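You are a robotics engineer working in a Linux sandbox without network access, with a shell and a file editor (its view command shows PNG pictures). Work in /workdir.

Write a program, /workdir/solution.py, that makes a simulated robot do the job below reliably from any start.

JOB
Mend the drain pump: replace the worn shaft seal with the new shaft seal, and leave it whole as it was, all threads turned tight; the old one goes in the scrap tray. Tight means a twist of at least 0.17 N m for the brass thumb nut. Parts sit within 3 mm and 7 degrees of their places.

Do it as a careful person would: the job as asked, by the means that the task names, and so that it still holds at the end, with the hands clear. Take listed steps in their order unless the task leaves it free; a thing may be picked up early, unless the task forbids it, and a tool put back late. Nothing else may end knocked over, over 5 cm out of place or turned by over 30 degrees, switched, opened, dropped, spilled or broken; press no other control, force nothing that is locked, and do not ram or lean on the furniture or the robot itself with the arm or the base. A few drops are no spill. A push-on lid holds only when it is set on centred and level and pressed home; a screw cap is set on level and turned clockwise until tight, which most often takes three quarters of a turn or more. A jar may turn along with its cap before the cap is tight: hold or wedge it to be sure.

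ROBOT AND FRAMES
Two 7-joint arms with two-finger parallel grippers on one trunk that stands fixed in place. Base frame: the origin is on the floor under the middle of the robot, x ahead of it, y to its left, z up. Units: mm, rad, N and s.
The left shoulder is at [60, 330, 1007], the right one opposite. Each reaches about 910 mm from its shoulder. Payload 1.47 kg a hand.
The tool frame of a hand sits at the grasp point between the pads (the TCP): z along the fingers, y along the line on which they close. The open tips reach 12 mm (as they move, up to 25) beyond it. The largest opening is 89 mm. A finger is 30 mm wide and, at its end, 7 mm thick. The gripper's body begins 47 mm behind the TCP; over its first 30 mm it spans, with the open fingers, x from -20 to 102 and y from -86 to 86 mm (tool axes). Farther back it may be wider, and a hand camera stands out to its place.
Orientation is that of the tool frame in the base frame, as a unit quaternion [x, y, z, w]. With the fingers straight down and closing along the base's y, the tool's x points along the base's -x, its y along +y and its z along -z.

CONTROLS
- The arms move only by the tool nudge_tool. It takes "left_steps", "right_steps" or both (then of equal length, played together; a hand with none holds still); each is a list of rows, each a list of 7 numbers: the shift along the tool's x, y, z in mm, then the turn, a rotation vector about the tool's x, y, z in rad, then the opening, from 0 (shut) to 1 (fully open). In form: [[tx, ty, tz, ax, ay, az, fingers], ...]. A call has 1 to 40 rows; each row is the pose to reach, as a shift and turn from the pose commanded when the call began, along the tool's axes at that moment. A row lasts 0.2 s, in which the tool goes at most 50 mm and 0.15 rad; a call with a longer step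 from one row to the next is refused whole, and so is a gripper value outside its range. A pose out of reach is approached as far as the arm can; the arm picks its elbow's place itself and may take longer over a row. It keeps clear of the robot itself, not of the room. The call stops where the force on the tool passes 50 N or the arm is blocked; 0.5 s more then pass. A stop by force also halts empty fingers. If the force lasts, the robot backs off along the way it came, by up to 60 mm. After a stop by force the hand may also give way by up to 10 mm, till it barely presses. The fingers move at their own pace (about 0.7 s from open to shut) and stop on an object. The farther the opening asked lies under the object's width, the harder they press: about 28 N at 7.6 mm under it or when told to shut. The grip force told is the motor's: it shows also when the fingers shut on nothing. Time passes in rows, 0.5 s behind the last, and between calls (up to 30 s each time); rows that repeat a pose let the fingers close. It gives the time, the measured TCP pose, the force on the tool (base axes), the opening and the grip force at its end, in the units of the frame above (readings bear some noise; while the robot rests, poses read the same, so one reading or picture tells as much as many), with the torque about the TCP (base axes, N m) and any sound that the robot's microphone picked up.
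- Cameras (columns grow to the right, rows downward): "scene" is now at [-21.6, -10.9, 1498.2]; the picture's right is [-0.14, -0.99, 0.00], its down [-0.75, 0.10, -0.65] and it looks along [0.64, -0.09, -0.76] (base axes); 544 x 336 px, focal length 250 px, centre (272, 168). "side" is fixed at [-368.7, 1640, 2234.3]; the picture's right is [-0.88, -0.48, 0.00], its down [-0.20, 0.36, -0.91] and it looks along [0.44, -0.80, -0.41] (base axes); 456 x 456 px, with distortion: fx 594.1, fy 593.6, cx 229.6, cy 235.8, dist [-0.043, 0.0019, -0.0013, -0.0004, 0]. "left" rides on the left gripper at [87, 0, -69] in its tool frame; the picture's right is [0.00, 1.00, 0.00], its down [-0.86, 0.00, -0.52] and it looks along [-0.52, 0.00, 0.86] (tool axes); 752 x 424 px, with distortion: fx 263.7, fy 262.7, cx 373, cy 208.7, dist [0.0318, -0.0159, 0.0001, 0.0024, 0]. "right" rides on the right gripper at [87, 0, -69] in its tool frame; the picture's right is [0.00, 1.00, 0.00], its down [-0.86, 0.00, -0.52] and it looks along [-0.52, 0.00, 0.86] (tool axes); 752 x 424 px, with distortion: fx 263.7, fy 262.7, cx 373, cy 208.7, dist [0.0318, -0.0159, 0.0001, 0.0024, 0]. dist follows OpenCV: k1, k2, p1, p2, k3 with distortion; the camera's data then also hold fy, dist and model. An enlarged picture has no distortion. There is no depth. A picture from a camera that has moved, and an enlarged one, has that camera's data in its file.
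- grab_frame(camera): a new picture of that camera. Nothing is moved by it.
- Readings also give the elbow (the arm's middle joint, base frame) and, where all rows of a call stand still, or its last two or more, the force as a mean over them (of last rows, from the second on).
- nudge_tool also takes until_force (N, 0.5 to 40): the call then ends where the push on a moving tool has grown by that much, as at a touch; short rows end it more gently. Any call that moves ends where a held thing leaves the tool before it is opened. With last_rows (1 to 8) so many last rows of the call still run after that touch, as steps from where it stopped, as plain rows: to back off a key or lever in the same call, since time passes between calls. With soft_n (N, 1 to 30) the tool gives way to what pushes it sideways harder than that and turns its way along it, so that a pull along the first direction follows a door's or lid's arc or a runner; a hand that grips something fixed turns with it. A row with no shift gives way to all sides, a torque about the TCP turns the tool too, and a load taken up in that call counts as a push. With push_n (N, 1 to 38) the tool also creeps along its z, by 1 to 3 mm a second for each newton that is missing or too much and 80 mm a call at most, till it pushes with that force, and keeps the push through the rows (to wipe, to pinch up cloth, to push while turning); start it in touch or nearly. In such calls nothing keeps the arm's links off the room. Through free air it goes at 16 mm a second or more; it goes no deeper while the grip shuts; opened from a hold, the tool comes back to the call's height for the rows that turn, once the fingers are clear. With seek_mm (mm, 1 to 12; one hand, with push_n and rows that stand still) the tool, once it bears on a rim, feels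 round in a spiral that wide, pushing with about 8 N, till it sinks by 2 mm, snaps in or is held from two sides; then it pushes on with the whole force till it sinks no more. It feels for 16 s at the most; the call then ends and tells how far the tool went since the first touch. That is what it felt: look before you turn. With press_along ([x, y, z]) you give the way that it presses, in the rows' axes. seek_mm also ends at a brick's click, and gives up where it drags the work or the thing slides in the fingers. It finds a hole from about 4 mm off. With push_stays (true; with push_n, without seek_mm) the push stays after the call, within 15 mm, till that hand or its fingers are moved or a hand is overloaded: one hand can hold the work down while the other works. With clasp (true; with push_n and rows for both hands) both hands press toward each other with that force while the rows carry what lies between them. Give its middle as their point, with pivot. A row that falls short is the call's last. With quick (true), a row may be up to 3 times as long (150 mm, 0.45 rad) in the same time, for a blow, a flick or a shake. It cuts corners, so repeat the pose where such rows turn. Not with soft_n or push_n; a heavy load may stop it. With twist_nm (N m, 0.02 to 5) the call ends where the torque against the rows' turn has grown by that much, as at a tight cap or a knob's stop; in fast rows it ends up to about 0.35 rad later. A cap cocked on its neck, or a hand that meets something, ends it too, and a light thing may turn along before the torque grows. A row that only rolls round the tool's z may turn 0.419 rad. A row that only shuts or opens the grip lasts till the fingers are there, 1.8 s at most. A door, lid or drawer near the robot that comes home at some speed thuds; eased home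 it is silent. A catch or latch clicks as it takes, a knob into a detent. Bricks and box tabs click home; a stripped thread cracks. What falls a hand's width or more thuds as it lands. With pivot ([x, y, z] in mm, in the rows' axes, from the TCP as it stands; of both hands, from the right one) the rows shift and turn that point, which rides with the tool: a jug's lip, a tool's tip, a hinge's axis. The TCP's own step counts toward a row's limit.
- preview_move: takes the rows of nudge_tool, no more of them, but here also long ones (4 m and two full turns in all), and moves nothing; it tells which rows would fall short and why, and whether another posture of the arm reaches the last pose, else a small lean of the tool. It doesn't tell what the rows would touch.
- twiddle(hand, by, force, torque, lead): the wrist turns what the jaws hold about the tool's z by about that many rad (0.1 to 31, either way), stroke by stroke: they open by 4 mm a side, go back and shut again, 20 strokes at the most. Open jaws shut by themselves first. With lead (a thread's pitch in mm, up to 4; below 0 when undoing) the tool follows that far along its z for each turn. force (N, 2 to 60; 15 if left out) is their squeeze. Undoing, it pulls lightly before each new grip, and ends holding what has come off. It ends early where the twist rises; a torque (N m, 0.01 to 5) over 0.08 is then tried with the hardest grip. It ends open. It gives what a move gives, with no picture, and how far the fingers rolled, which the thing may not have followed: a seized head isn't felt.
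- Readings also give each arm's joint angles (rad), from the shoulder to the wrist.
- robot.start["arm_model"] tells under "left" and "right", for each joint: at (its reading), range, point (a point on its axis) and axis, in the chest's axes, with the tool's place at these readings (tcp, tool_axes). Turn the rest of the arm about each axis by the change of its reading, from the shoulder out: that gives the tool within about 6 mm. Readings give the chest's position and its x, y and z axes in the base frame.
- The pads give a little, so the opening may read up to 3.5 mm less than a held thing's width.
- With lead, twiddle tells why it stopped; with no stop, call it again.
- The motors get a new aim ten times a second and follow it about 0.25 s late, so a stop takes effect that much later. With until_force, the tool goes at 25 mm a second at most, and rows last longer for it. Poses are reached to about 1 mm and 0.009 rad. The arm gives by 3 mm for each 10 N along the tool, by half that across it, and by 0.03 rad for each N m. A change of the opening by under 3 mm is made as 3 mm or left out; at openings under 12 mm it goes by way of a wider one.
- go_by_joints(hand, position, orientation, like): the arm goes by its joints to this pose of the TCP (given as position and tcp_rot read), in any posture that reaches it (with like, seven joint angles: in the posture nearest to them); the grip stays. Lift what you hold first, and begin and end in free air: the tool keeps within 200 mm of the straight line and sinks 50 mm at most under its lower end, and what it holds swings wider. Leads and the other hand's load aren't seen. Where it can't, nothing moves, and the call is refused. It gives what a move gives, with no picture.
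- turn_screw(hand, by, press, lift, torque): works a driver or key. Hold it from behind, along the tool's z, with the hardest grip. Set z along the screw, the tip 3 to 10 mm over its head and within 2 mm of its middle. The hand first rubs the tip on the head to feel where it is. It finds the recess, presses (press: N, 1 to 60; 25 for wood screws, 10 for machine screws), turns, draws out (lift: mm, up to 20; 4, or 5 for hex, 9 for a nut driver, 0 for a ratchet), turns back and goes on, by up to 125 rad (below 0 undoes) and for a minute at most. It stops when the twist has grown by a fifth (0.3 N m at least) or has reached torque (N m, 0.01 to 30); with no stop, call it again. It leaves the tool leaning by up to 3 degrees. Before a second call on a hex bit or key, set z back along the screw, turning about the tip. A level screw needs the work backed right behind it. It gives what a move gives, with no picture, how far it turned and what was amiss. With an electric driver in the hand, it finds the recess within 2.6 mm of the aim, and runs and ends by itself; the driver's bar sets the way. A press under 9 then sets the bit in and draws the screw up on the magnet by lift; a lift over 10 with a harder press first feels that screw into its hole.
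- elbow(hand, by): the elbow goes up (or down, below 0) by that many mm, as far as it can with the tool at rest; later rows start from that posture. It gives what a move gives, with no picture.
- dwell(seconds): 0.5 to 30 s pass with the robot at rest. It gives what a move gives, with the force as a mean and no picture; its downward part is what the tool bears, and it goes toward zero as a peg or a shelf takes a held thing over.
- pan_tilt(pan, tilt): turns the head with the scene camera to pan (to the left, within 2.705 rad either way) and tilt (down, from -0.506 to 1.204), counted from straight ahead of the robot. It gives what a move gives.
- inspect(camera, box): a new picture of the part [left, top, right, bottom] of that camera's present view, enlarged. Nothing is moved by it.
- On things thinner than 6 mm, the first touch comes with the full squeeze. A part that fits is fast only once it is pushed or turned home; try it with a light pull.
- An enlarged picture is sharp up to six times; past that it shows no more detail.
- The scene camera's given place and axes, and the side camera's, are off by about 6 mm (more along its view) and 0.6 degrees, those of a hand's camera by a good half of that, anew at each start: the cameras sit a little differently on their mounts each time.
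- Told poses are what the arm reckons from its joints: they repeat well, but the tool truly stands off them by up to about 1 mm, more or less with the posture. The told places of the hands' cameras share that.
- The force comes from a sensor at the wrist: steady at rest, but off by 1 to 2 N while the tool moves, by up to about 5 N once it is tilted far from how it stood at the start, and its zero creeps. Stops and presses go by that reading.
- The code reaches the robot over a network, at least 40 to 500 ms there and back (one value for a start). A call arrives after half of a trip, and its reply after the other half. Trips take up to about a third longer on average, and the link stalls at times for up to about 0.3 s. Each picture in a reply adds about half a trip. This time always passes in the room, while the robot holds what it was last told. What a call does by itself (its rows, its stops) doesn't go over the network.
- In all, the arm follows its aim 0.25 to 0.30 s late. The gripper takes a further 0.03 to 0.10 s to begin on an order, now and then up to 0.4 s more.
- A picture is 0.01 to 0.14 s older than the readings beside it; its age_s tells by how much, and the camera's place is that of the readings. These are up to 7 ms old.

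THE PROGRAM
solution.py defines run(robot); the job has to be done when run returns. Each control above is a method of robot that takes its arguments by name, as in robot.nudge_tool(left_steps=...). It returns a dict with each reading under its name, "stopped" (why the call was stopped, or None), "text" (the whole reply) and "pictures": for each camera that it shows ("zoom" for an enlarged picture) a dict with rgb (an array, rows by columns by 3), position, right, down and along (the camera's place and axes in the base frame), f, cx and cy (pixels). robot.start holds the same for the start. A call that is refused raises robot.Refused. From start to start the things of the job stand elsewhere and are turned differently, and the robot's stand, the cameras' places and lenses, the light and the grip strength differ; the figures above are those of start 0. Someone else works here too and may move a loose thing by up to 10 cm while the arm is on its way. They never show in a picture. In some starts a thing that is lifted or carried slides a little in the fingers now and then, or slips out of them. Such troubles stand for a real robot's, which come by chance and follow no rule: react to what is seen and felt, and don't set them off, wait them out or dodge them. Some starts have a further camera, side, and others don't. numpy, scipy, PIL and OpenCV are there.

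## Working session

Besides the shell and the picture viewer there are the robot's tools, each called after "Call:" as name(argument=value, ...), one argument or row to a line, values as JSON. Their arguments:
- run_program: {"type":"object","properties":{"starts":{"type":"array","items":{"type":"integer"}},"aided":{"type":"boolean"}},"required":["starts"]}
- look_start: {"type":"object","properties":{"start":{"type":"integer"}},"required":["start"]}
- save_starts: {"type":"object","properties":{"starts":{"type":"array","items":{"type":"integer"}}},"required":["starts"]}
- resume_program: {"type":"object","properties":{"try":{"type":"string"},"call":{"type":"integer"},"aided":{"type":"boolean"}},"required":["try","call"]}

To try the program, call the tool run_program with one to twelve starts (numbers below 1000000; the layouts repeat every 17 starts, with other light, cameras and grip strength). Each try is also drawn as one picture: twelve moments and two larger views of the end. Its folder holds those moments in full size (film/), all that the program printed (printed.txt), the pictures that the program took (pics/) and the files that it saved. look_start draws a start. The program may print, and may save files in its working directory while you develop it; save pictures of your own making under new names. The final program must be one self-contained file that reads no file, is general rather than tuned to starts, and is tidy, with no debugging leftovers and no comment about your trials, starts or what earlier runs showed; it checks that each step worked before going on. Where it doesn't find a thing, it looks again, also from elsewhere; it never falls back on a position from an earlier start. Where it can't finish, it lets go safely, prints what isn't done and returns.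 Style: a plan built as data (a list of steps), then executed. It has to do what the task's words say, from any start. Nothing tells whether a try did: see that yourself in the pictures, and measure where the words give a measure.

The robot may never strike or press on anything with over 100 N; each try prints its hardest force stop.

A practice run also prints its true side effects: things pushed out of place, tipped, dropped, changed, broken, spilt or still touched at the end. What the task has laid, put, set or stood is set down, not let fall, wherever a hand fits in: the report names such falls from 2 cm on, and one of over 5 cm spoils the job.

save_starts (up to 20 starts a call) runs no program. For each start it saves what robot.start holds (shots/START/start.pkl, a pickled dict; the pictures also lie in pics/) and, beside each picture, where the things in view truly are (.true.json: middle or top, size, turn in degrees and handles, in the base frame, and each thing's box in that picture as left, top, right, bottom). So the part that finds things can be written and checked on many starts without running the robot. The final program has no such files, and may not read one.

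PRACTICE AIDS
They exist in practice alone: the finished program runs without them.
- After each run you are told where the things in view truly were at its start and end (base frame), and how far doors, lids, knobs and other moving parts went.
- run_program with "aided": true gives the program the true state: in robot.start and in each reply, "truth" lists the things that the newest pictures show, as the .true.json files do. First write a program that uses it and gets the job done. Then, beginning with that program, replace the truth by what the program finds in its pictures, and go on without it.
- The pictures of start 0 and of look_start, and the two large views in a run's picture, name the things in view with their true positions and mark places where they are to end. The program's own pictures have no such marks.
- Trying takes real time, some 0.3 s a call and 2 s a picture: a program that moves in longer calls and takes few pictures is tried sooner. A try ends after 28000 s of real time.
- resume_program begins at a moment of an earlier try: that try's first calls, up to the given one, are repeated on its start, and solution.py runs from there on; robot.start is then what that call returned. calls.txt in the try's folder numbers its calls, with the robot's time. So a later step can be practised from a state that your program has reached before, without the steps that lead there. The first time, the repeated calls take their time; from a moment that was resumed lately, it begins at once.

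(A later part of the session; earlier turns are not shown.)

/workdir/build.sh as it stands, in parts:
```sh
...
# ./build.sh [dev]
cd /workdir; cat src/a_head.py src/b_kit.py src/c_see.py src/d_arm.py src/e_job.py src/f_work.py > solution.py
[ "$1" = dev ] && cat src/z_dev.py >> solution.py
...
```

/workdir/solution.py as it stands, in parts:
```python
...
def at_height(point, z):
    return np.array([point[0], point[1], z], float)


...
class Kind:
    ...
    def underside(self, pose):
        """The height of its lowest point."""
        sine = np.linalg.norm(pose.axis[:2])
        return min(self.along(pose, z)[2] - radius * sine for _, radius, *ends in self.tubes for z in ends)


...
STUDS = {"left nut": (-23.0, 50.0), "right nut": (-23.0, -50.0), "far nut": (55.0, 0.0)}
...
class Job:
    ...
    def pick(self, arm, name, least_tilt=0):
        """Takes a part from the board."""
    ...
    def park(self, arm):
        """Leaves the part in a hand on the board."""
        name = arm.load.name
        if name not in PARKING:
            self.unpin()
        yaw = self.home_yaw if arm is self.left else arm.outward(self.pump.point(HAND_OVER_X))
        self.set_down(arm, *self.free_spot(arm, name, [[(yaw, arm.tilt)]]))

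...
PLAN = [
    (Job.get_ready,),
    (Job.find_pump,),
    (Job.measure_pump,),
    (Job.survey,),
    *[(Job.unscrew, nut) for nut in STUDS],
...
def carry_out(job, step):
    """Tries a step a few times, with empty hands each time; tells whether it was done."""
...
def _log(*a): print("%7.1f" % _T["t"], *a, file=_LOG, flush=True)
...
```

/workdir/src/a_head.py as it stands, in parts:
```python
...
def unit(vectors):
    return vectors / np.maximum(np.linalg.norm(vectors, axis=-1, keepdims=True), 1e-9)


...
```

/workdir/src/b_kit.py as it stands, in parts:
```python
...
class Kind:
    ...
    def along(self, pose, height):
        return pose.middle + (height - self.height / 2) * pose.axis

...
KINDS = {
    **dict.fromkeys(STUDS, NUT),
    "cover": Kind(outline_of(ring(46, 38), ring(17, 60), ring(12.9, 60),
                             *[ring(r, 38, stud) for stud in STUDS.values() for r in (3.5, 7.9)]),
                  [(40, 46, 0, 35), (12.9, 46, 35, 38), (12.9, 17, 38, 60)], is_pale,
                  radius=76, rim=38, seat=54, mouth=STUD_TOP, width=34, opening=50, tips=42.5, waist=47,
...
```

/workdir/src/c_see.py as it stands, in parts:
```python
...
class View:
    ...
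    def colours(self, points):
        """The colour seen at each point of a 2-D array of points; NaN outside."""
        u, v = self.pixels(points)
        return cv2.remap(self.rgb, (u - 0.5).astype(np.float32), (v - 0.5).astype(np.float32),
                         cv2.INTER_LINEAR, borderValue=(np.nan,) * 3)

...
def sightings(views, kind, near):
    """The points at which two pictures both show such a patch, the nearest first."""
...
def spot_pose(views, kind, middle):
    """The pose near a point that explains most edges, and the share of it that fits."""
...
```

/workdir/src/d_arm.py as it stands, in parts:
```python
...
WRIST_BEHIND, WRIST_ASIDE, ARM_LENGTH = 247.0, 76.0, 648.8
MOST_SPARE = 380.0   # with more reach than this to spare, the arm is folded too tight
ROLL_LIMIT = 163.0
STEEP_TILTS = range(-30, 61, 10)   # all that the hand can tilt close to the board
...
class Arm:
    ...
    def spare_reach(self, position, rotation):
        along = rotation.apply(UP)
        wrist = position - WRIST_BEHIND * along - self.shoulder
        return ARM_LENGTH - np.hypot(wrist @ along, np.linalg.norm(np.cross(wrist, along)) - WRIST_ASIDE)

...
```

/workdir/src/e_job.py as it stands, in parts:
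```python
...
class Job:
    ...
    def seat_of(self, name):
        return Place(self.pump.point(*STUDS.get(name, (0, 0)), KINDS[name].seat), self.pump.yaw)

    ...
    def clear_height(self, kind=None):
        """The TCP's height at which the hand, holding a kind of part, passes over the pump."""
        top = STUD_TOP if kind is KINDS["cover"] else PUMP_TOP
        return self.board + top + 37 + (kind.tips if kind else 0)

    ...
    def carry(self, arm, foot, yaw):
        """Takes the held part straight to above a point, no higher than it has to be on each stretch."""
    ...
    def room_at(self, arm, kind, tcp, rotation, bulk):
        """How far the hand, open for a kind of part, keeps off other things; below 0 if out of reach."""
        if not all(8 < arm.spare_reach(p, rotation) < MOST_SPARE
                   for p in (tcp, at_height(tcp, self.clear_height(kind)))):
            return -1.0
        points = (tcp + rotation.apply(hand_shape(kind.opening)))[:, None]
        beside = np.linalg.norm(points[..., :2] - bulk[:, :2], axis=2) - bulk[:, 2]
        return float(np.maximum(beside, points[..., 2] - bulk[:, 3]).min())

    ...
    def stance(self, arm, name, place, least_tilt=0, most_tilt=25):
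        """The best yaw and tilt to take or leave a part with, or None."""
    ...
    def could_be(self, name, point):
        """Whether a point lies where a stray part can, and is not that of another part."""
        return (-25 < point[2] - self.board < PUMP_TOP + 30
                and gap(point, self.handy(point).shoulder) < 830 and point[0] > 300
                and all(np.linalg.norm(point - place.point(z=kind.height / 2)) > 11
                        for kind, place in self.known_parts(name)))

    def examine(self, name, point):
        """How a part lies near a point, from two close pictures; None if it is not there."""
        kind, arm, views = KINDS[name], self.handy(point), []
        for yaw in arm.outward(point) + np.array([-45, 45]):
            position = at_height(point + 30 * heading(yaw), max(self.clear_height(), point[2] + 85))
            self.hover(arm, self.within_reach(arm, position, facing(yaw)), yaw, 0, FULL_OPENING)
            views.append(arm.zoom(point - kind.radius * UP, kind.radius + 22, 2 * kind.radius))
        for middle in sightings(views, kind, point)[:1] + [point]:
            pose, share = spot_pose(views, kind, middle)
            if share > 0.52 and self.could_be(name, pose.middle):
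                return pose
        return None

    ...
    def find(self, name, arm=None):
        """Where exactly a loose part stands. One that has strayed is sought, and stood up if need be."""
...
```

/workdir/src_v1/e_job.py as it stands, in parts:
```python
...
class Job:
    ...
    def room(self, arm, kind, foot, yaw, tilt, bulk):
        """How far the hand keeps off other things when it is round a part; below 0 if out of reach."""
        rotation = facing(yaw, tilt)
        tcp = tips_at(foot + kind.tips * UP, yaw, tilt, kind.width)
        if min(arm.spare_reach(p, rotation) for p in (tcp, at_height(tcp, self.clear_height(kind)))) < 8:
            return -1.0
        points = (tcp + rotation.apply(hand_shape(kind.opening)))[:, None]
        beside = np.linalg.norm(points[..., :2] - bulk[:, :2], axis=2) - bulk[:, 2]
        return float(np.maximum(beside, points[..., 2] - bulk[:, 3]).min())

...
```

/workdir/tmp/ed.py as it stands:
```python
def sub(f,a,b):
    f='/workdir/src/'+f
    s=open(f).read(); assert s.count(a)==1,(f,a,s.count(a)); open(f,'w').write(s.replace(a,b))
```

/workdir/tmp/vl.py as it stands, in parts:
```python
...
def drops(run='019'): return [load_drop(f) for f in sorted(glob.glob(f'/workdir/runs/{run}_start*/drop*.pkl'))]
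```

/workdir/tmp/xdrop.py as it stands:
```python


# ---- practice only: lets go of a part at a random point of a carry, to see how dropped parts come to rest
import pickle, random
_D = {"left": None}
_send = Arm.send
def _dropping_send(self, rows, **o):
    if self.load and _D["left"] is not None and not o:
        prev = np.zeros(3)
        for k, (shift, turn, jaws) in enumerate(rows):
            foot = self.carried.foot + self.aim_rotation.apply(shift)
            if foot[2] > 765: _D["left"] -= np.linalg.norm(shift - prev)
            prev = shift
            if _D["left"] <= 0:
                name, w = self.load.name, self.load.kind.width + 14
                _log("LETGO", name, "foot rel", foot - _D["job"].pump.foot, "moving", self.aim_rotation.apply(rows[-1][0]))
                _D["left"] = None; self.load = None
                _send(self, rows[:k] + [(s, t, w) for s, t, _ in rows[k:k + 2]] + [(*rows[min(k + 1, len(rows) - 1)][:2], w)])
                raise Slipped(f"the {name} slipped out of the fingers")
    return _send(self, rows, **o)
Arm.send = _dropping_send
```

```bash
cd /workdir && grep -v "every row is in reach" runs/021_start0/preview.txt | cut -c1-260 | head -30; for s in 9 13; do echo == $s; grep -vE "TRUTH" runs/021_start$s/log.txt | cut -c1-230 | sed -n 5,50p; done
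```

```text
left 700 -30 -90 spare 5 13 left hand would fall short: row 6, 7, 8 (row 6: the arm is stretched; short by 20.0 mm and 0.244 rad; another posture of the arm reaches the last pose)
right 700 -30 -90 spare 5 13 right hand would fall short: row 6, 7 (row 6: the arm is stretched; short by 16.0 mm and 0.175 rad; another posture of the arm reaches the last pose)
right 700 -30 90 spare 5 13 right hand would fall short: row 6, 7 (row 6: the arm is stretched; short by 11.0 mm and 0.087 rad; another posture of the arm reaches the last pose)
== 9
    9.7   #4 l 2 [-0.05  0.3  -0.5   0.    0.01 -0.    1.  ]  p [ 429.8  389.7 1037.5] F [0.3 0.  0.2] Tz 0.0 w 88.7 ff 0.0 roll 10 q [ 25 -24 -28 125 -11  76] 
    9.7 STEP find pump call 4
   12.1   #5 l 9 [ 71.78 302.99  62.94  -0.13   0.42   0.59   0.  ]  p [549.5 102.  974.2] F [ 0.   0.1 -0.5] Tz 0.05 w 0.0 ff 22.9 roll 1 q [ 43  -2 -17 127  -2  30] 
   12.1   #6 grab_frame left tcp [549.5 102.  974.2] mount [0. 0. 0. 0. 0. 0.] 
   12.1 < spot_pump [640.  60. 740.] range(695, 790, 15) = (Place([713.53  76.89 731.48],-0.10),0.38)
   12.1 STEP measure pump call 6
   16.4   #7 l 11 [102.03 -45.18 111.19  -0.25  -0.38   1.11   1.  ]  p [696.   84.5 917.2] F [0.2 0.  0.1] Tz 0.01 w 88.7 ff 0.0 roll -72 q [ 27  49 -11  54   8  78] 
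   16.4   #8 grab_frame left tcp [696.   84.5 917.2] mount [0. 0. 0. 0. 0. 0.] 
   16.4   #9 inspect left tcp [696.   84.5 917.2] mount [0. 0. 0. 0. 0. 0.] [221, 17, 464, 283]
   19.9   #10 l 13 [ 0.23  0.7   0.45 -0.   -0.   -1.57  1.  ]  p [694.5  84.8 916.4] F [-0.1  0.1  0. ] Tz 0.0 w 88.7 ff 0.0 roll 13 q [ 34  50 -26  55  20  79] 
   19.9   #11 grab_frame left tcp [694.5  84.8 916.4] mount [0. 0. 0. 0. 0. 0.] 
   19.9   #12 inspect left tcp [694.5  84.8 916.4] mount [0. 0. 0. 0. 0. 0.] [261, 0, 515, 273]
   21.4   #13 l 2 [ 0.    0.    0.   -0.   -0.   -0.79  1.  ]  p [694.7  84.8 916.5] F [ 0.1 -0.3  0.2] Tz 0.0 w 88.7 ff 0.1 roll 55 q [ 37  52 -34  54  27  81] 
   23.7   #14 l 8 [-0.08  0.3  -0.03  0.   -0.   -0.79  1.  ]  p [694.9  84.7 916.3] F [ 0.3 -0.1 -0.1] Tz 0.0 w 88.7 ff 0.1 roll 98 q [ 40  54 -39  54  31  81] 
   23.7   #15 grab_frame left tcp [694.9  84.7 916.3] mount [0. 0. 0. 0. 0. 0.] 
   23.7   #16 inspect left tcp [694.9  84.7 916.3] mount [0. 0. 0. 0. 0. 0.] [287, 41, 520, 298]
   23.7 < calibrate Place([713.53  76.89 731.48],-0.10) = ([-3.79 -0.67 -2.1   0.12  0.3   0.05],Place([713.74  80.23 731.48],0.12),0.59)
   23.7 > touch_top [713.74  80.23 845.48] 25 25 16 3
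   23.7 < lean [713.74  80.23 845.48] 882.48 16 3 = 0
   27.6   #17 l 13 [-4.02 18.82 33.97  0.   -0.    1.57  0.18]  p [713.9  80.1 882.7] F [ 0.1 -0.2  0. ] Tz 0.0 w 16.7 ff 0.1 roll 13 q [ 32  59 -26  45  23  80] 
   28.7   #18 l 2 [ -0.05  -0.04 -12.94  -0.    -0.     0.     0.18]  p [713.8  80.3 895.3] F [ 0.1 -0.1  0.2] Tz 0.0 w 16.7 ff 0.0 roll 14 q [ 31  59 -26  43  22  82] 
   29.9   #19 l 3 [0.   0.   0.   0.   0.   0.   0.18]  p [713.7  80.3 895.8] F [ 0.31 -0.12  0.12] Tz 0.0 w 16.7 ff 0.1 roll 14 q [ 31  59 -26  43  22  82] 
   32.6   #20 l 20 [ 0.05  0.   49.96  0.    0.    0.    0.18] {'until_force': '3'} p [713.8  80.1 875.9] F [-0.51  0.22  0.48] Tz 0.0 w 16.7 ff 0.0 roll 13 q [ 32  59 -26  46  22  79] stopped in row 10 (left hand): the force on t
   33.8   #21 l 3 [0.   0.   1.5  0.   0.   0.   0.18]  p [713.9  80.2 875.9] F [-0.07  0.01  1.84] Tz 0.01 w 16.4 ff 0.0 roll 13 q [ 32  59 -26  46  22  79] 
   35.1   #22 l 3 [-0.02 -0.    1.    0.    0.    0.    0.18]  p [713.8  80.2 875.8] F [-0.31  0.13  3.57] Tz 0.02 w 16.4 ff 0.1 roll 13 q [ 32  59 -26  46  22  79] 
   35.1 < touch_top [713.74  80.23 845.48] 25 25 16 3 = 5.32
   36.3   #23 l 3 [ 0.07  0.05 -2.4   0.    0.    0.    0.18]  p [713.8  80.2 875.9] F [0.16 0.04 1.17] Tz 0.0 w 16.4 ff 0.1 roll 13 q [ 32  59 -26  46  22  79] 
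   37.4   #24 l 2 [ -0.01  -0.   -12.    -0.    -0.     0.     0.18]  p [713.5  80.6 887.2] F [ 0.19  0.02 -0.32] Tz 0.0 w 16.7 ff 0.1 roll 14 q [ 31  58 -26  45  22  81] 
   37.4 STEP survey call 24
   37.4 > unpin 
   40.6   #25 l 13 [-283.01 -310.73 -149.01   -0.      0.     -0.16    0.18]  p [ 429.9  390.3 1036. ] F [-0.11  0.02 -0.22] Tz 0.0 w 16.7 ff 0.0 roll 15 q [ 37 -27 -38 125 -16  77] 
   43.8   #26 r 12 [ 125.75 -387.42   64.39    0.15    0.42   -0.65    0.  ]  p [616.6 -27.  971. ] F [-0.5  0.4  1. ] Tz -0.04 w 0.0 ff 22.5 roll 7 q [ 50  17 -23 106  10  34] 
   43.8   #27 grab_frame right tcp [616.6 -27.  971. ] mount [0. 0. 0. 0. 0. 0.] 
   43.8 < fit survey from Place([714.74  80.23 736.8 ],0.12) by [-1.11 -0.53  3.11] 0.02 share 0.40
   43.8 > unpin 
   45.4   #28 r 4 [-54.89  78.71 -26.    -0.05   0.     0.12   0.  ]  p [ 599.9 -126.1  971.9] F [-0.7  0.   0.9] Tz -0.03 w 0.0 ff 22.5 roll 4 q [ 47   6 -27 120   5  30] 
   45.4   #29 grab_frame right tcp [ 599.9 -126.1  971.9] mount [-0.42 -0.67  3.06  0.    0.    0.  ] 
   45.4 < spot_tray [694.11 -89.81 736.8 ] 260 = (Place([ 709.18 -113.16  736.8 ],62.59),1.02)
   45.4 > find new seal right
   45.4 > seek new seal
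   45.4 > unpin 
   45.4 > unpin 
   46.8   #30 r 3 [  0.76 -47.24   0.45   0.03  -0.    -0.07   0.  ]  p [584.1 -81.1 971.5] F [-0.4 -0.2  0.7] Tz -0.02 w 0.0 ff 22.6 roll 4 q [ 49   6 -24 118   5  31] 
   46.8   #31 grab_frame right tcp [584.1 -81.1 971.5] mount [-0.42 -0.67  3.06  0.    0.    0.  ] 
   46.8 > unpin 
   48.5   #32 r 4 [-6.79 93.59 -3.44 -0.07  0.    0.15  0.  ]  p [ 617.7 -169.2  971.8] F [-0.9 -0.1  0.7] Tz -0.03 w 0.0 ff 22.7 roll 5 q [ 43   6 -28 119   6  30] 
== 13
    9.9   #4 l 2 [ 0.03 -0.2   0.4  -0.    0.   -0.    1.  ]  p [ 429.9  390.8 1036.5] F [-0.4 -0.2  0. ] Tz 0.0 w 88.8 ff 0.1 roll 9 q [ 22 -23 -26 125 -10  75] 
    9.9 STEP find pump call 4
   12.3   #5 l 9 [ 72.18 303.36  62.81  -0.13   0.42   0.59   0.  ]  p [550.3 101.9 974.6] F [0.1 0.7 0. ] Tz -0.03 w 0.0 ff 18.6 roll 1 q [ 37  -2 -12 127  -1  30] 
   12.3   #6 grab_frame left tcp [550.3 101.9 974.6] mount [0. 0. 0. 0. 0. 0.] 
   12.3 < spot_pump [640.  60. 740.] range(695, 790, 15) = (Place([711.72 126.55 737.81],-0.57),0.48)
   12.3 STEP measure pump call 6
   16.8   #7 l 11 [ 83.38 -87.51  96.57  -0.25  -0.38   1.13   1.  ]  p [692.3 133.4 922.9] F [-0.2  0.  -0.2] Tz 0.0 w 88.8 ff 0.1 roll -77 q [ 23  43 -11  63   8  75] 
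   16.8   #8 grab_frame left tcp [692.3 133.4 922.9] mount [0. 0. 0. 0. 0. 0.] 
   16.8   #9 inspect left tcp [692.3 133.4 922.9] mount [0. 0. 0. 0. 0. 0.] [217, 19, 460, 285]
   20.4   #10 l 13 [ 0.55 -0.21  0.06  0.   -0.   -1.57  1.  ]  p [692.7 132.5 922.7] F [ 0.  -0.2  0. ] Tz -0.02 w 88.8 ff 0.0 roll 8 q [ 33  45 -26  63  18  75] 
   20.4   #11 grab_frame left tcp [692.7 132.5 922.7] mount [0. 0. 0. 0. 0. 0.] 
   20.4   #12 inspect left tcp [692.7 132.5 922.7] mount [0. 0. 0. 0. 0. 0.] [257, 0, 511, 273]
   21.8   #13 l 2 [ 0.    0.    0.   -0.   -0.   -0.79  1.  ]  p [692.3 132.6 922.8] F [-0.4 -0.3  0.3] Tz 0.0 w 88.8 ff 0.1 roll 51 q [ 36  46 -32  63  23  77] 
   24.0   #14 l 8 [-0.02 -0.02 -0.04  0.   -0.   -0.79  1.  ]  p [692.8 132.8 922.6] F [-0.1  0.   0. ] Tz 0.0 w 88.8 ff 0.1 roll 93 q [ 40  48 -41  63  30  78] 
   24.0   #15 grab_frame left tcp [692.8 132.8 922.6] mount [0. 0. 0. 0. 0. 0.] 
   24.0   #16 inspect left tcp [692.8 132.8 922.6] mount [0. 0. 0. 0. 0. 0.] [287, 36, 521, 296]
   24.0 < calibrate Place([711.72 126.55 737.81],-0.57) = ([-3.03 -2.72  0.3   0.09 -0.13 -0.09],Place([714.65 129.7  737.81],-0.27),0.59)
   24.0 > touch_top [714.65 129.7  851.81] 25 25 16 3
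   24.0 < lean [714.65 129.7  851.81] 888.81 16 3 = 0
   27.9   #17 l 13 [-2.64 21.97 33.96  0.   -0.    1.57  0.18]  p [714.5 129.5 888.7] F [-0.1  0.   0.1] Tz 0.0 w 16.5 ff 0.1 roll 9 q [ 29  52 -23  55  18  76] 
   29.0   #18 l 2 [  0.02  -0.07 -13.03  -0.     0.     0.     0.18]  p [714.6 129.4 902. ] F [-0.1  0.   0.3] Tz 0.01 w 16.5 ff 0.1 roll 9 q [ 28  52 -23  54  18  78] 
   30.2   #19 l 3 [0.   0.   0.   0.   0.   0.   0.18]  p [714.6 129.6 901.7] F [-0.14  0.14  0.03] Tz 0.0 w 16.5 ff 0.1 roll 9 q [ 28  52 -23  54  18  78] 
   33.3   #20 l 21 [ 0.06  0.02 50.05  0.    0.    0.    0.18] {'until_force': '3'} p [715.1 129.3 879. ] F [-0.26 -0.14  0.67] Tz 0.0 w 15.9 ff 0.1 roll 8 q [ 30  53 -25  56  20  75] stopped in row 12 (left hand): the force on th
   34.5   #21 l 3 [0.   0.   1.5  0.   0.   0.   0.18]  p [715.1 129.3 878.9] F [-0.17 -0.03  1.79] Tz 0.0 w 15.9 ff 0.0 roll 8 q [ 30  53 -25  56  20  75] 
   35.7   #22 l 3 [-0.06  0.01  1.    0.    0.    0.    0.18]  p [715.1 129.2 878.9] F [-0.72  0.14  3.6 ] Tz 0.0 w 16.5 ff 0.0 roll 8 q [ 30  53 -25  56  20  75] 
   35.7 < touch_top [714.65 129.7  851.81] 25 25 16 3 = 2.09
   37.0   #23 l 3 [ 0.52  0.42 -2.4   0.    0.    0.    0.18]  p [715.1 129.3 879. ] F [ 0.25 -0.11  0.99] Tz 0.0 w 16.5 ff 0.0 roll 8 q [ 30  53 -25  56  20  75] 
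   38.0   #24 l 2 [ -0.02  -0.01 -12.    -0.    -0.     0.     0.18]  p [714.8 129.5 890.7] F [ 0.14  0.16 -0.03] Tz 0.0 w 16.5 ff 0.0 roll 9 q [ 30  52 -25  55  20  76] 
   38.0 STEP survey call 24
   38.0 > unpin 
   41.1   #25 l 12 [-286.67 -259.33 -145.82   -0.      0.     -0.17    0.18]  p [ 430.3  390.7 1035.8] F [ 0.04 -0.14  0.27] Tz -0.01 w 16.5 ff 0.0 roll 13 q [ 33 -25 -35 125 -14  76] 
   44.5   #26 r 13 [ 123.34 -431.53   60.87    0.16    0.42   -0.7     0.  ]  p [618.9  17.8 974.2] F [0.3 0.6 0.5] Tz 0.02 w 0.0 ff 22.0 roll 8 q [ 50  21 -21  99  12  37] 
   44.5   #27 grab_frame right tcp [618.9  17.8 974.2] mount [0. 0. 0. 0. 0. 0.] 
   44.5 < fit survey from Place([722.65 131.7  739.9 ],-0.27) by [-1.69 -1.56  4.35] -0.10 share 0.50
   44.5 > unpin 
   46.1   #28 r 4 [-59.84  75.91 -28.46  -0.05   0.     0.12   0.  ]  p [602.5 -82.9 974.5] F [0.4 0.6 0.2] Tz 0.02 w 0.0 ff 22.4 roll 5 q [ 48   9 -25 115   7  32] 
   46.1   #29 grab_frame right tcp [602.5 -82.9 974.5] mount [-2.97  5.07  4.93  0.    0.    0.  ] 
   46.1 < spot_tray [693.83 -40.2  739.9 ] 260 = (Place([623.9  -92.92 739.9 ],83.33),1.01)
   46.1 > find new seal right
   46.1 > seek new seal
   46.1 > unpin 
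   46.1 > unpin 
   47.5   #30 r 3 [  0.8  -47.62   0.14   0.03   0.    -0.07   0.  ]  p [583.  -38.7 974.9] F [0.3 0.6 0.3] Tz 0.03 w 0.0 ff 21.9 roll 4 q [ 51  10 -22 114   6  32] 
   47.5   #31 grab_frame right tcp [583.  -38.7 974.9] mount [-2.97  5.07  4.93  0.    0.    0.  ] 
   47.5 > unpin 
   49.1   #32 r 4 [-6.48 94.12 -2.97 -0.07  0.    0.14  0.  ]  p [ 623.  -124.3  974.7] F [0.3 0.6 0.3] Tz 0.0 w 0.0 ff 22.0 roll 5 q [ 45  10 -25 114   8  32] 
```

```bash
cd /workdir && for r in runs/017_start* runs/019_start* runs/021_start*; do echo -n "$r "; grep -m1 "< touch_top" $r/log.txt | awk '{print $0}' | sed 's/.*touch_top//' | python3 -c "
import sys,re
s=sys.stdin.read(); n=re.findall(r'-?[\d.]+',s); print(n[:2], round(float(n[2])+float(n[-1])-114,1))"; done; grep -E "< touch_top|> press_home|TROUBLE" runs/017_start9/log.txt | cut -c1-150
```

```text
runs/017_start0 ['664.82', '29.95'] 739.9
runs/017_start1 ['715.27', '131.69'] 739.9
runs/017_start10 ['664.73', '130.21'] 739.9
runs/017_start11 ['665.09', '180.39'] 740.0
runs/017_start2 ['664.78', '-20.19'] 740.1
runs/017_start3 ['615.14', '179.31'] 740.5
runs/017_start4 ['615.05', '131.22'] 739.6
runs/017_start5 ['664.99', '129.39'] 740.7
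runs/017_start6 ['615.11', '-20.1'] 740.1
runs/017_start7 ['714.68', '129.33'] 739.4
runs/017_start8 ['664.88', '129.45'] 739.9
runs/017_start9 ['713.75', '79.87'] 737.1
runs/019_start0 ['665.', '29.92'] 739.9
runs/019_start1 ['715.55', '131.55'] 739.9
runs/019_start12 ['664.85', '30.49'] 740.1
runs/019_start13 ['714.86', '131.66'] 739.9
runs/019_start14 ['615.74', '179.02'] 740.3
runs/019_start15 ['715.11', '80.16'] 740.1
runs/019_start16 ['664.3', '80.06'] 739.2
runs/019_start2 ['664.74', '-20.23'] 740.0
runs/019_start3 ['615.12', '179.5'] 740.3
runs/019_start4 ['615.19', '131.42'] 739.6
runs/019_start6 ['614.98', '-19.9'] 740.2
runs/019_start9 ['713.66', '80.04'] 736.9
runs/021_start0 ['665.06', '29.7'] 740.1
runs/021_start1 ['715.53', '131.57'] 739.8
runs/021_start13 ['714.65', '129.7'] 739.9
runs/021_start2 ['664.87', '-20.18'] 740.1
runs/021_start5 ['665.17', '129.51'] 740.9
runs/021_start9 ['713.74', '80.23'] 736.8
   34.9 < touch_top [713.75  79.87 845.01] 25 25 16 3 = 6.09
  650.4 TROUBLE Trouble('the right hand cannot get to [523.  88. 888.]') at [('scrap', 1128), ('pick', 859), ('grip', 827), ('hover', 672), ('travel',
  656.6 TROUBLE Trouble('the right hand cannot get to [523.  88. 888.]') at [('scrap', 1128), ('pick', 859), ('grip', 827), ('hover', 672), ('travel',
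  662.8 TROUBLE Trouble('the right hand cannot get to [523.  88. 888.]') at [('scrap', 1128), ('pick', 859), ('grip', 827), ('hover', 672), ('travel',
  668.1 TROUBLE Trouble('the right hand cannot get to [523.  88. 888.]') at [('scrap', 1128), ('pick', 859), ('grip', 827), ('hover', 672), ('travel',
```

```bash
cd /workdir && for s in 9 7 1; do echo == $s; grep -A12 "> set_down" runs/017_start$s/log.txt | grep -E "set_down|until_force" | cut -c1-170 | head -10; grep -A7 "> grip" runs/017_start$s/log.txt | grep -E "> grip|until_force" | cut -c1-170 | head -12; done
```

```text
== 9
  136.0 > set_down left [538.45 214.69 737.1 ] 180.10
  143.0   #75 l 12 [-0.    0.05 27.65  0.    0.    0.    0.14] {'until_force': '3'} p [539.1 214.8 764.4] F [-0.21 -0.19  0.58] Tz 0.0 w 24.5 ff 27.9 roll -4 stopped in r
  233.7 > set_down left [538.   274.91 737.1 ] 179.88
  241.2   #121 l 12 [ 0.1  -0.03 27.84  0.    0.    0.    0.14] {'until_force': '3'} p [537.8 274.7 764.7] F [ 0.05 -0.31  0.55] Tz 0.0 w 24.8 ff 28.7 roll -13 stopped in
  388.1 > set_down left [537.91 334.91 737.1 ] 180.07
  395.7   #216 l 12 [-7.24  0.03 27.14  0.    0.    0.    0.14] {'until_force': '3'} p [531.7 336.1 768.5] F [ 0.3  -0.36  0.07] Tz 0.05 w 24.5 ff 27.8 roll -31 stopped i
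  427.1 > set_down left [740.8  326.04 737.1 ] 180.54
  434.6   #245 l 12 [-2.46 -0.01 27.73  0.    0.    0.    0.  ] {'until_force': '3'} p [740.1 325.3 806.2] F [-0.12  0.    1.24] Tz 0.02 w 34.1 ff 27.9 roll -15 stopped i
  474.8 > set_down left [686.78 214.86 737.1 ] 180.50
  481.7   #277 l 12 [-0.1 -0.  27.9  0.   0.   0.   0. ] {'until_force': '3'} p [686.6 214.2 763.7] F [-0.18 -0.19  0.22] Tz 0.01 w 18.0 ff 28.0 roll -5 stopped in row 10
   56.5 > grip left left nut Place([690.6  129.97 829.1 ],0.10) 162.38 0
   62.5   #42 l 6 [ 0.    0.03 21.5   0.    0.    0.    0.38] {'until_force': '6'} p [690.3 130.3 856.4] F [ 0.26  0.03 -0.18] Tz 0.0 w 34.4 ff 0.1 roll -10 
  152.8 > grip left right nut Place([689.51  29.6  829.1 ],-0.12) 154.47 0
  159.1   #88 l 6 [-0.01  0.06 21.5   0.    0.    0.    0.38] {'until_force': '6'} p [689.2  29.4 856.7] F [-0.03  0.11 -0.13] Tz 0.0 w 34.1 ff 0.0 roll -9 
  249.3 > grip left far nut Place([768.23  80.2  829.1 ],0.07) 160.56 15
  255.4   #132 l 6 [-5.39  0.11 20.73  0.    0.    0.    0.38] {'until_force': '6'} p [762.1  82.8 859.9] F [-0.21 -0.38 -0.01] Tz 0.05 w 34.1 ff 0.0 roll -12 
  403.7 > grip left cover Place([713.14  80.76 791.1 ],0.54) 180.54 5
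  409.4   #227 l 7 [-2.29  0.12 25.65  0.    0.    0.    0.56] {'until_force': '6'} p [711.6  81.  859.2] F [ 0.04 -0.16 -0.25] Tz 0.03 w 49.9 ff 0.0 roll 10 
  460.3 > grip left cap Place([712.95  80.08 825.1 ],0.50) 180.50 0
  466.4   #267 l 5 [-0.16  0.07 19.27  0.    0.    0.    0.36] {'until_force': '6'} p [713.   80.5 851.6] F [-0.05  0.24 -0.16] Tz 0.01 w 31.9 ff 0.0 roll 12 
  489.8 > grip left impeller Place([712.95  80.88 805.1 ],0.64) 180.64 0
  496.5   #288 l 7 [ 0.   -0.04 25.76  0.    0.    0.    0.79] {'until_force': '6'} p [713.2  80.4 829.2] F [-0.04  0.09  0.07] Tz 0.01 w 69.8 ff 0.2 roll 12 
== 7
  144.4 > set_down left [539.53 264.05 739.4 ] 180.07
  152.0   #77 l 12 [ 0.04  0.   28.25  0.    0.    0.    0.14] {'until_force': '3'} p [540.1 264.1 766.1] F [ 0.21 -0.08  0.71] Tz 0.01 w 24.5 ff 27.6 roll -7 stopped in 
  246.7 > set_down left [537.98 324.57 739.4 ] 180.11
  254.8   #123 l 12 [ 0.09  0.03 27.89  0.    0.    0.    0.14] {'until_force': '3'} p [538.7 324.3 766.9] F [ 0.34 -0.15  0.75] Tz 0.0 w 24.8 ff 27.5 roll -16 stopped in
  409.6 > set_down left [536.69 384.01 739.4 ] 180.38
  417.8   #218 l 12 [-7.18  0.01 26.88  0.    0.    0.    0.14] {'until_force': '3'} p [530.4 384.5 770.7] F [ 0.   -0.12  0.52] Tz 0.01 w 24.8 ff 27.8 roll -37 stopped i
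  452.1 > set_down left [740.4  374.88 739.4 ] 180.61
  460.3   #247 l 12 [ 0.11  0.03 27.9   0.    0.    0.    0.  ] {'until_force': '3'} p [741.6 374.3 806. ] F [-0.36 -0.22  1.56] Tz 0.0 w 34.0 ff 27.6 roll -14 stopped in
  505.2 > set_down left [687.24 264.54 739.4 ] 180.40
  512.7   #281 l 12 [ 0.   -0.03 28.14  0.    0.    0.    0.  ] {'until_force': '3'} p [687.8 264.9 766.3] F [-0.02  0.27  0.02] Tz 0.0 w 18.0 ff 28.2 roll -6 stopped in 
   61.5 > grip left left nut Place([691.64 179.24 831.4 ],0.07) 166.57 0
   68.0   #44 l 6 [ 0.12  0.01 21.64  0.    0.    0.    0.38] {'until_force': '6'} p [691.5 179.3 858.6] F [ 0.24 -0.04 -0.02] Tz 0.01 w 33.7 ff 0.1 roll -9 
  162.9 > grip left right nut Place([690.46  79.87 831.4 ],0.11) 158.36 0
  169.7   #90 l 6 [ 0.06  0.09 21.72  0.    0.    0.    0.38] {'until_force': '6'} p [690.6  79.8 858.1] F [-0.03 -0.19  0.1 ] Tz 0.01 w 34.0 ff 0.1 roll -8 
  263.1 > grip left far nut Place([768.39 130.55 831.4 ],0.38) 164.27 15
  269.9   #134 l 6 [-5.67 -0.21 20.8   0.    0.    0.    0.38] {'until_force': '6'} p [762.5 131.4 861.9] F [ 0.16 -0.22 -0.15] Tz 0.0 w 34.0 ff 0.0 roll -11 
  426.3 > grip left cover Place([713.02 129.57 793.4 ],0.61) 180.61 0
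  433.0   #229 l 7 [ 0.05  0.13 25.59  0.    0.    0.    0.56] {'until_force': '6'} p [713.1 129.6 859.3] F [ 0.18 -0.1   0.  ] Tz 0.01 w 50.4 ff 0.0 roll 8 
  490.1 > grip left cap Place([713.18 129.72 827.4 ],0.40) 180.40 0
  496.6   #271 l 5 [ 0.07  0.21 19.17  0.    0.    0.    0.36] {'until_force': '6'} p [713.4 129.9 854.3] F [ 0.01 -0.11 -0.08] Tz 0.01 w 32.0 ff 0.0 roll 9 
  520.6 > grip left impeller Place([713.82 130.77 807.4 ],0.37) 180.37 0
  527.5   #292 l 7 [-0.1  -0.01 25.95  0.    0.    0.    0.79] {'until_force': '6'} p [713.9 131.  830.5] F [ 0.1  -0.04  0.02] Tz 0.01 w 70.4 ff 0.1 roll 9 
== 1
  142.7 > set_down left [539.98 266.2  739.9 ] 180.32
  150.1   #75 l 12 [-0.04 -0.   27.9   0.    0.    0.    0.14] {'until_force': '3'} p [540.  266.1 767.9] F [-0.31  0.56 -0.03] Tz 0.0 w 24.4 ff 27.9 roll -6 stopped in r
  244.1 > set_down left [538.21 327.15 739.9 ] 180.41
  252.0   #121 l 12 [-0.   -0.   28.11  0.    0.    0.    0.14] {'until_force': '3'} p [538.7 327.5 767.9] F [0.18 0.07 0.67] Tz 0.01 w 24.8 ff 27.7 roll -15 stopped in r
  410.8 > set_down left [538.26 387.7  739.9 ] 180.30
  420.9   #219 l 12 [-7.19  0.07 26.94  0.    0.    0.    0.14] {'until_force': '3'} p [531.3 387.4 770.6] F [-0.41 -0.02  1.03] Tz 0.01 w 24.8 ff 28.1 roll -36 stopped i
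  454.9 > set_down left [742.4 379.  739.9] 180.61
  462.5   #248 l 12 [ 0.03  0.   27.9   0.    0.    0.    0.  ] {'until_force': '3'} p [742.1 378.7 806.7] F [-0.37  0.27  1.52] Tz 0.02 w 34.0 ff 27.7 roll -14 stopped i
  506.2 > set_down left [688.98 268.63 739.9 ] 180.62
  513.4   #280 l 12 [ 0.01  0.   27.57  0.    0.    0.    0.  ] {'until_force': '3'} p [689.5 268.1 766.9] F [-0.22  0.08  0.23] Tz 0.01 w 18.2 ff 28.1 roll -6 stopped in
   59.4 > grip left left nut Place([692.44 182.04 831.9 ],0.32) 166.83 0
   65.7   #42 l 6 [-0.11  0.02 21.68  0.    0.    0.    0.38] {'until_force': '6'} p [692.8 181.8 859.2] F [ 0.24 -0.37 -0.56] Tz 0.01 w 34.3 ff 0.0 roll -9 
  160.9 > grip left right nut Place([691.95  83.24 831.9 ],0.41) 158.67 0
  167.6   #88 l 6 [ 0.04 -0.19 21.65  0.    0.    0.    0.38] {'until_force': '6'} p [692.1  83.4 859.4] F [-0.05 -0.24 -0.3 ] Tz 0.01 w 34.0 ff 0.0 roll -8 
  262.7 > grip left far nut Place([769.6  133.91 831.9 ],0.30) 164.55 15
  269.5   #134 l 6 [-5.54 -0.07 21.04  0.    0.    0.    0.38] {'until_force': '6'} p [763.1 134.9 862. ] F [0.07 0.03 0.21] Tz 0.01 w 34.0 ff 0.1 roll -11 
  429.6 > grip left cover Place([715.02 133.69 793.9 ],0.61) 180.61 0
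  435.9   #230 l 7 [ 0.01  0.02 25.59  0.    0.    0.    0.56] {'until_force': '6'} p [714.9 133.2 860.7] F [-0.07  0.23  0.16] Tz 0.01 w 49.5 ff 0.1 roll 8 
  489.9 > grip left cap Place([715.44 133.9  827.9 ],0.62) 180.62 0
  496.4   #270 l 5 [-0.03 -0.09 19.2   0.    0.    0.    0.36] {'until_force': '6'} p [715.8 133.6 854.5] F [0.27 0.29 0.15] Tz 0.01 w 32.0 ff 0.1 roll 9 
  521.2 > grip left impeller Place([715.14 133.67 807.9 ],0.64) 180.64 0
  527.9   #291 l 7 [-0.05 -0.04 25.98  0.    0.    0.    0.79] {'until_force': '6'} p [715.3 133.6 831.2] F [-0.11  0.05  0.39] Tz 0.01 w 69.6 ff 0.0 roll 8 
```

```bash
cd /workdir/tmp && cat > sk4.py <<'EOF'
exec(open('/workdir/tmp/vl.py').read())
def hue(V,kind,pose):
    P=[]
    for b,r,lo,hi in kind.tubes:
        s=unit(np.cross(pose.axis,[.3,.5,.1])); f=np.cross(s,pose.axis)
        P+=[kind.along(pose,z)+(b+r)/2*(np.cos(a)*s+np.sin(a)*f) for z in np.linspace(lo,hi,3) for a in np.arange(0,6.28,.4)]
    return np.mean([kind.colour(*(v.colours(np.array([P]))[0]/v.wood).T).mean() for v in V])
for d in drops(*sys.argv[1:2]):
    t=d['truth']
    if not t or t['centre'][2]<700 or d['id']=='13.03' or len(d['views'])<4: continue
    c=np.array(t['centre'],float); V=d['views']
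    for v in V[2:]: v.wood=V[1].wood
    o=f"{d['id']:6}{d['name']:11}"
    for n in ('left nut','new seal','worn seal','cap','impeller'):
        kind=KINDS[n]
        for g in sightings(V[2:],kind,c)[:3]:
            if not 715<g[2]<884: continue
            p,s=spot_pose(V[2:],kind,g); same=np.linalg.norm(p.middle-c)<8
            tag='TRUE' if same and kind is KINDS[d['name']] else 'other' if same else 'false'
            if s>.5: print(o,tag,n,'%.2f hue %.2f'%(s,hue(V[2:],kind,p)),(p.middle-d['pump'].foot).round(),'lean %.0f'%p.lean)
EOF
python3 sk4.py | sort -k4,4 -k5,5 | awk '{print}' | cut -c1-100
```

```text
0.05  far nut     TRUE left nut 0.74 hue 0.96 [-51. 137.  13.] lean 90
1.03  far nut     TRUE left nut 0.75 hue 0.98 [ 29. 128.  14.] lean 91
14.03 far nut     TRUE left nut 0.88 hue 1.00 [ 55.  -0. 105.] lean 2
15.05 far nut     TRUE left nut 0.79 hue 1.00 [-88.  97.   7.] lean 179
2.04  far nut     TRUE left nut 0.82 hue 0.98 [-70. 131.  13.] lean 89
4.03  far nut     TRUE left nut 0.83 hue 0.99 [-30. 232.   8.] lean 178
6.03  far nut     TRUE left nut 0.82 hue 0.99 [-45. 186.   9.] lean 179
0.02  left nut    TRUE left nut 0.82 hue 0.99 [-23.  50. 106.] lean 2
1.01  left nut    TRUE left nut 0.76 hue 1.00 [-24.  50. 106.] lean 2
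1.01  left nut    TRUE left nut 0.77 hue 1.00 [-23.  50. 106.] lean 3
12.01 left nut    TRUE left nut 0.70 hue 1.00 [-87. 131.   9.] lean 177
14.01 left nut    TRUE left nut 0.80 hue 1.00 [-75. 204.   8.] lean 179
15.02 left nut    TRUE left nut 0.87 hue 1.00 [-23.  49. 107.] lean 2
16.01 left nut    TRUE left nut 0.80 hue 1.00 [-86. 121.   8.] lean 179
2.01  left nut    TRUE left nut 0.92 hue 0.91 [-156.  153.   11.] lean 46
3.01  left nut    TRUE left nut 0.77 hue 1.00 [-116.  363.   -2.] lean 179
4.01  left nut    TRUE left nut 0.83 hue 1.00 [-95. 115.   8.] lean 179
6.01  left nut    TRUE left nut 0.88 hue 1.00 [-91.  71.  13.] lean 90
9.01  left nut    TRUE left nut 0.72 hue 0.97 [-91.  85.   8.] lean 15
1.10  new seal    TRUE new seal 0.86 hue 0.52 [ -65. -103.   13.] lean 90
2.01  left nut    other worn seal 0.65 hue 0.69 [-155.  152.    6.] lean 7
2.01  left nut    other worn seal 0.66 hue 0.68 [-156.  152.    7.] lean 16
12.02 right nut   TRUE left nut 0.69 hue 1.00 [-77. 102.   9.] lean 178
14.02 right nut   TRUE left nut 0.80 hue 0.74 [-122. -209.   12.] lean 89
16.02 right nut   TRUE left nut 0.79 hue 0.99 [-145.  114.    9.] lean 179
2.02  right nut   TRUE left nut 0.83 hue 0.74 [  21. -172.   11.] lean 89
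9.02  right nut   TRUE left nut 0.85 hue 0.99 [-133.  189.   13.] lean 179
1.09  worn seal   TRUE worn seal 0.74 hue 0.84 [-137. -137.   12.] lean 89
14.09 worn seal   TRUE worn seal 0.84 hue 0.69 [ -69. -101.   13.] lean 90
14.02 right nut   false cap 0.54 hue 0.40 [-123. -232.  101.] lean 81
1.09  worn seal   false left nut 0.50 hue 0.54 [-102. -110.    8.] lean 14
12.02 right nut   false left nut 0.70 hue 0.98 [-88. 131.   9.] lean 178
1.09  worn seal   false new seal 0.67 hue 0.72 [-102. -111.    6.] lean 7
14.02 right nut   false worn seal 0.51 hue 0.34 [-120. -210.   37.] lean 168
14.02 right nut   false worn seal 0.51 hue 0.38 [-130. -214.   -5.] lean 98
2.02  right nut   false worn seal 0.50 hue 0.29 [  24. -178.    6.] lean 95
4.02  right nut   other impeller 0.53 hue 0.58 [-23. -49. 113.] lean 72
1.08  back plate  false impeller 0.62 hue 1.00 [-74. 183.   9.] lean 0
14.08 back plate  false left nut 0.64 hue 0.94 [-74. 203.  10.] lean 179
0.07  impeller    false cap 0.53 hue 0.71 [-28.  88.  11.] lean 148
4.05  cap         TRUE cap 0.77 hue 0.99 [-47. 141.   8.] lean 90
1.05  cap         TRUE cap 0.79 hue 1.00 [-25.  88.  11.] lean 148
3.08  cap         TRUE cap 0.89 hue 1.00 [ 0. -0. 94.] lean 1
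0.07  impeller    TRUE impeller 0.60 hue 1.00 [-13.  20.  83.] lean 57
3.08  cap         false impeller 0.73 hue 0.51 [ 0. -0. 77.] lean 0
6.06  impeller    TRUE impeller 0.75 hue 1.00 [-54. 102.  23.] lean 34
14.07 impeller    TRUE impeller 0.77 hue 1.00 [-53. 107.  15.] lean 8
3.06  cover       false left nut 0.52 hue 0.76 [-146.  226.    9.] lean 2
3.06  cover       false left nut 0.56 hue 0.72 [-106.   85.    9.] lean 3
4.05  cap         false left nut 0.66 hue 0.78 [-95. 115.   8.] lean 180
6.06  impeller    false left nut 0.58 hue 0.66 [-44. 187.   8.] lean 179
6.06  impeller    false left nut 0.80 hue 0.97 [-90.  70.  12.] lean 90
```

```bash
cd /workdir/tmp && cat > p38.py <<'EOF'
from ed import sub
sub('d_arm.py','''MOST_SPARE = 380.0   # with more reach than this to spare, the arm is folded too tight
''','')
sub('e_job.py','''        if not all(8 < arm.spare_reach(p, rotation) < MOST_SPARE
                   for p in (tcp, at_height(tcp, self.clear_height(kind)))):
''','''        if min(arm.spare_reach(p, rotation) for p in (tcp, at_height(tcp, self.clear_height(kind)))) < 8:
''')
sub('e_job.py','''            if share > 0.52 and self.could_be(name, pose.middle):
''','''            if (share > (0.65 if kind.girth < 20 else 0.52) and kind.underside(pose) > self.board - 18
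                    and self.could_be(name, pose.middle)):
''')
EOF
python3 p38.py; sed -i 's/raise Slipped(/raise Trouble(/' xdrop.py; cat > xd.py <<'EOF'

def run(robot):
    job = Job(robot); _D["job"] = job; arm = job.left
    rnd = random.Random(int(sum(robot.start["left_position"]) * 10) + 1)
    for s in PLAN[:4]: carry_out(job, s)
    def dropped(job, name):
        if job.stance(arm, name, job.find(name)) is None: job.pick(job.right, name); job.park(job.right)
        job.pick(arm, name); _D["left"] = rnd.uniform(30, 200)
        try: job.carry(arm, job.seat_of(name).foot, job.home_yaw); _D["left"] = None; job.park(arm)
        except Trouble as e: _log("DROPPED", e)
        _D["left"] = None
    for name in ("new seal", "left nut"):
        if name in STUDS: carry_out(job, (Job.unscrew, name))
        for k in range(3):
            ok = carry_out(job, (dropped, name)) and carry_out(job, (Job.find, name))
            print(name, k, ok, _T["t"])
            if not ok: break
EOF
cd .. && ./build.sh dev && cat tmp/xdrop.py tmp/xd.py >> solution.py
```

```text
1645 solution.py
```

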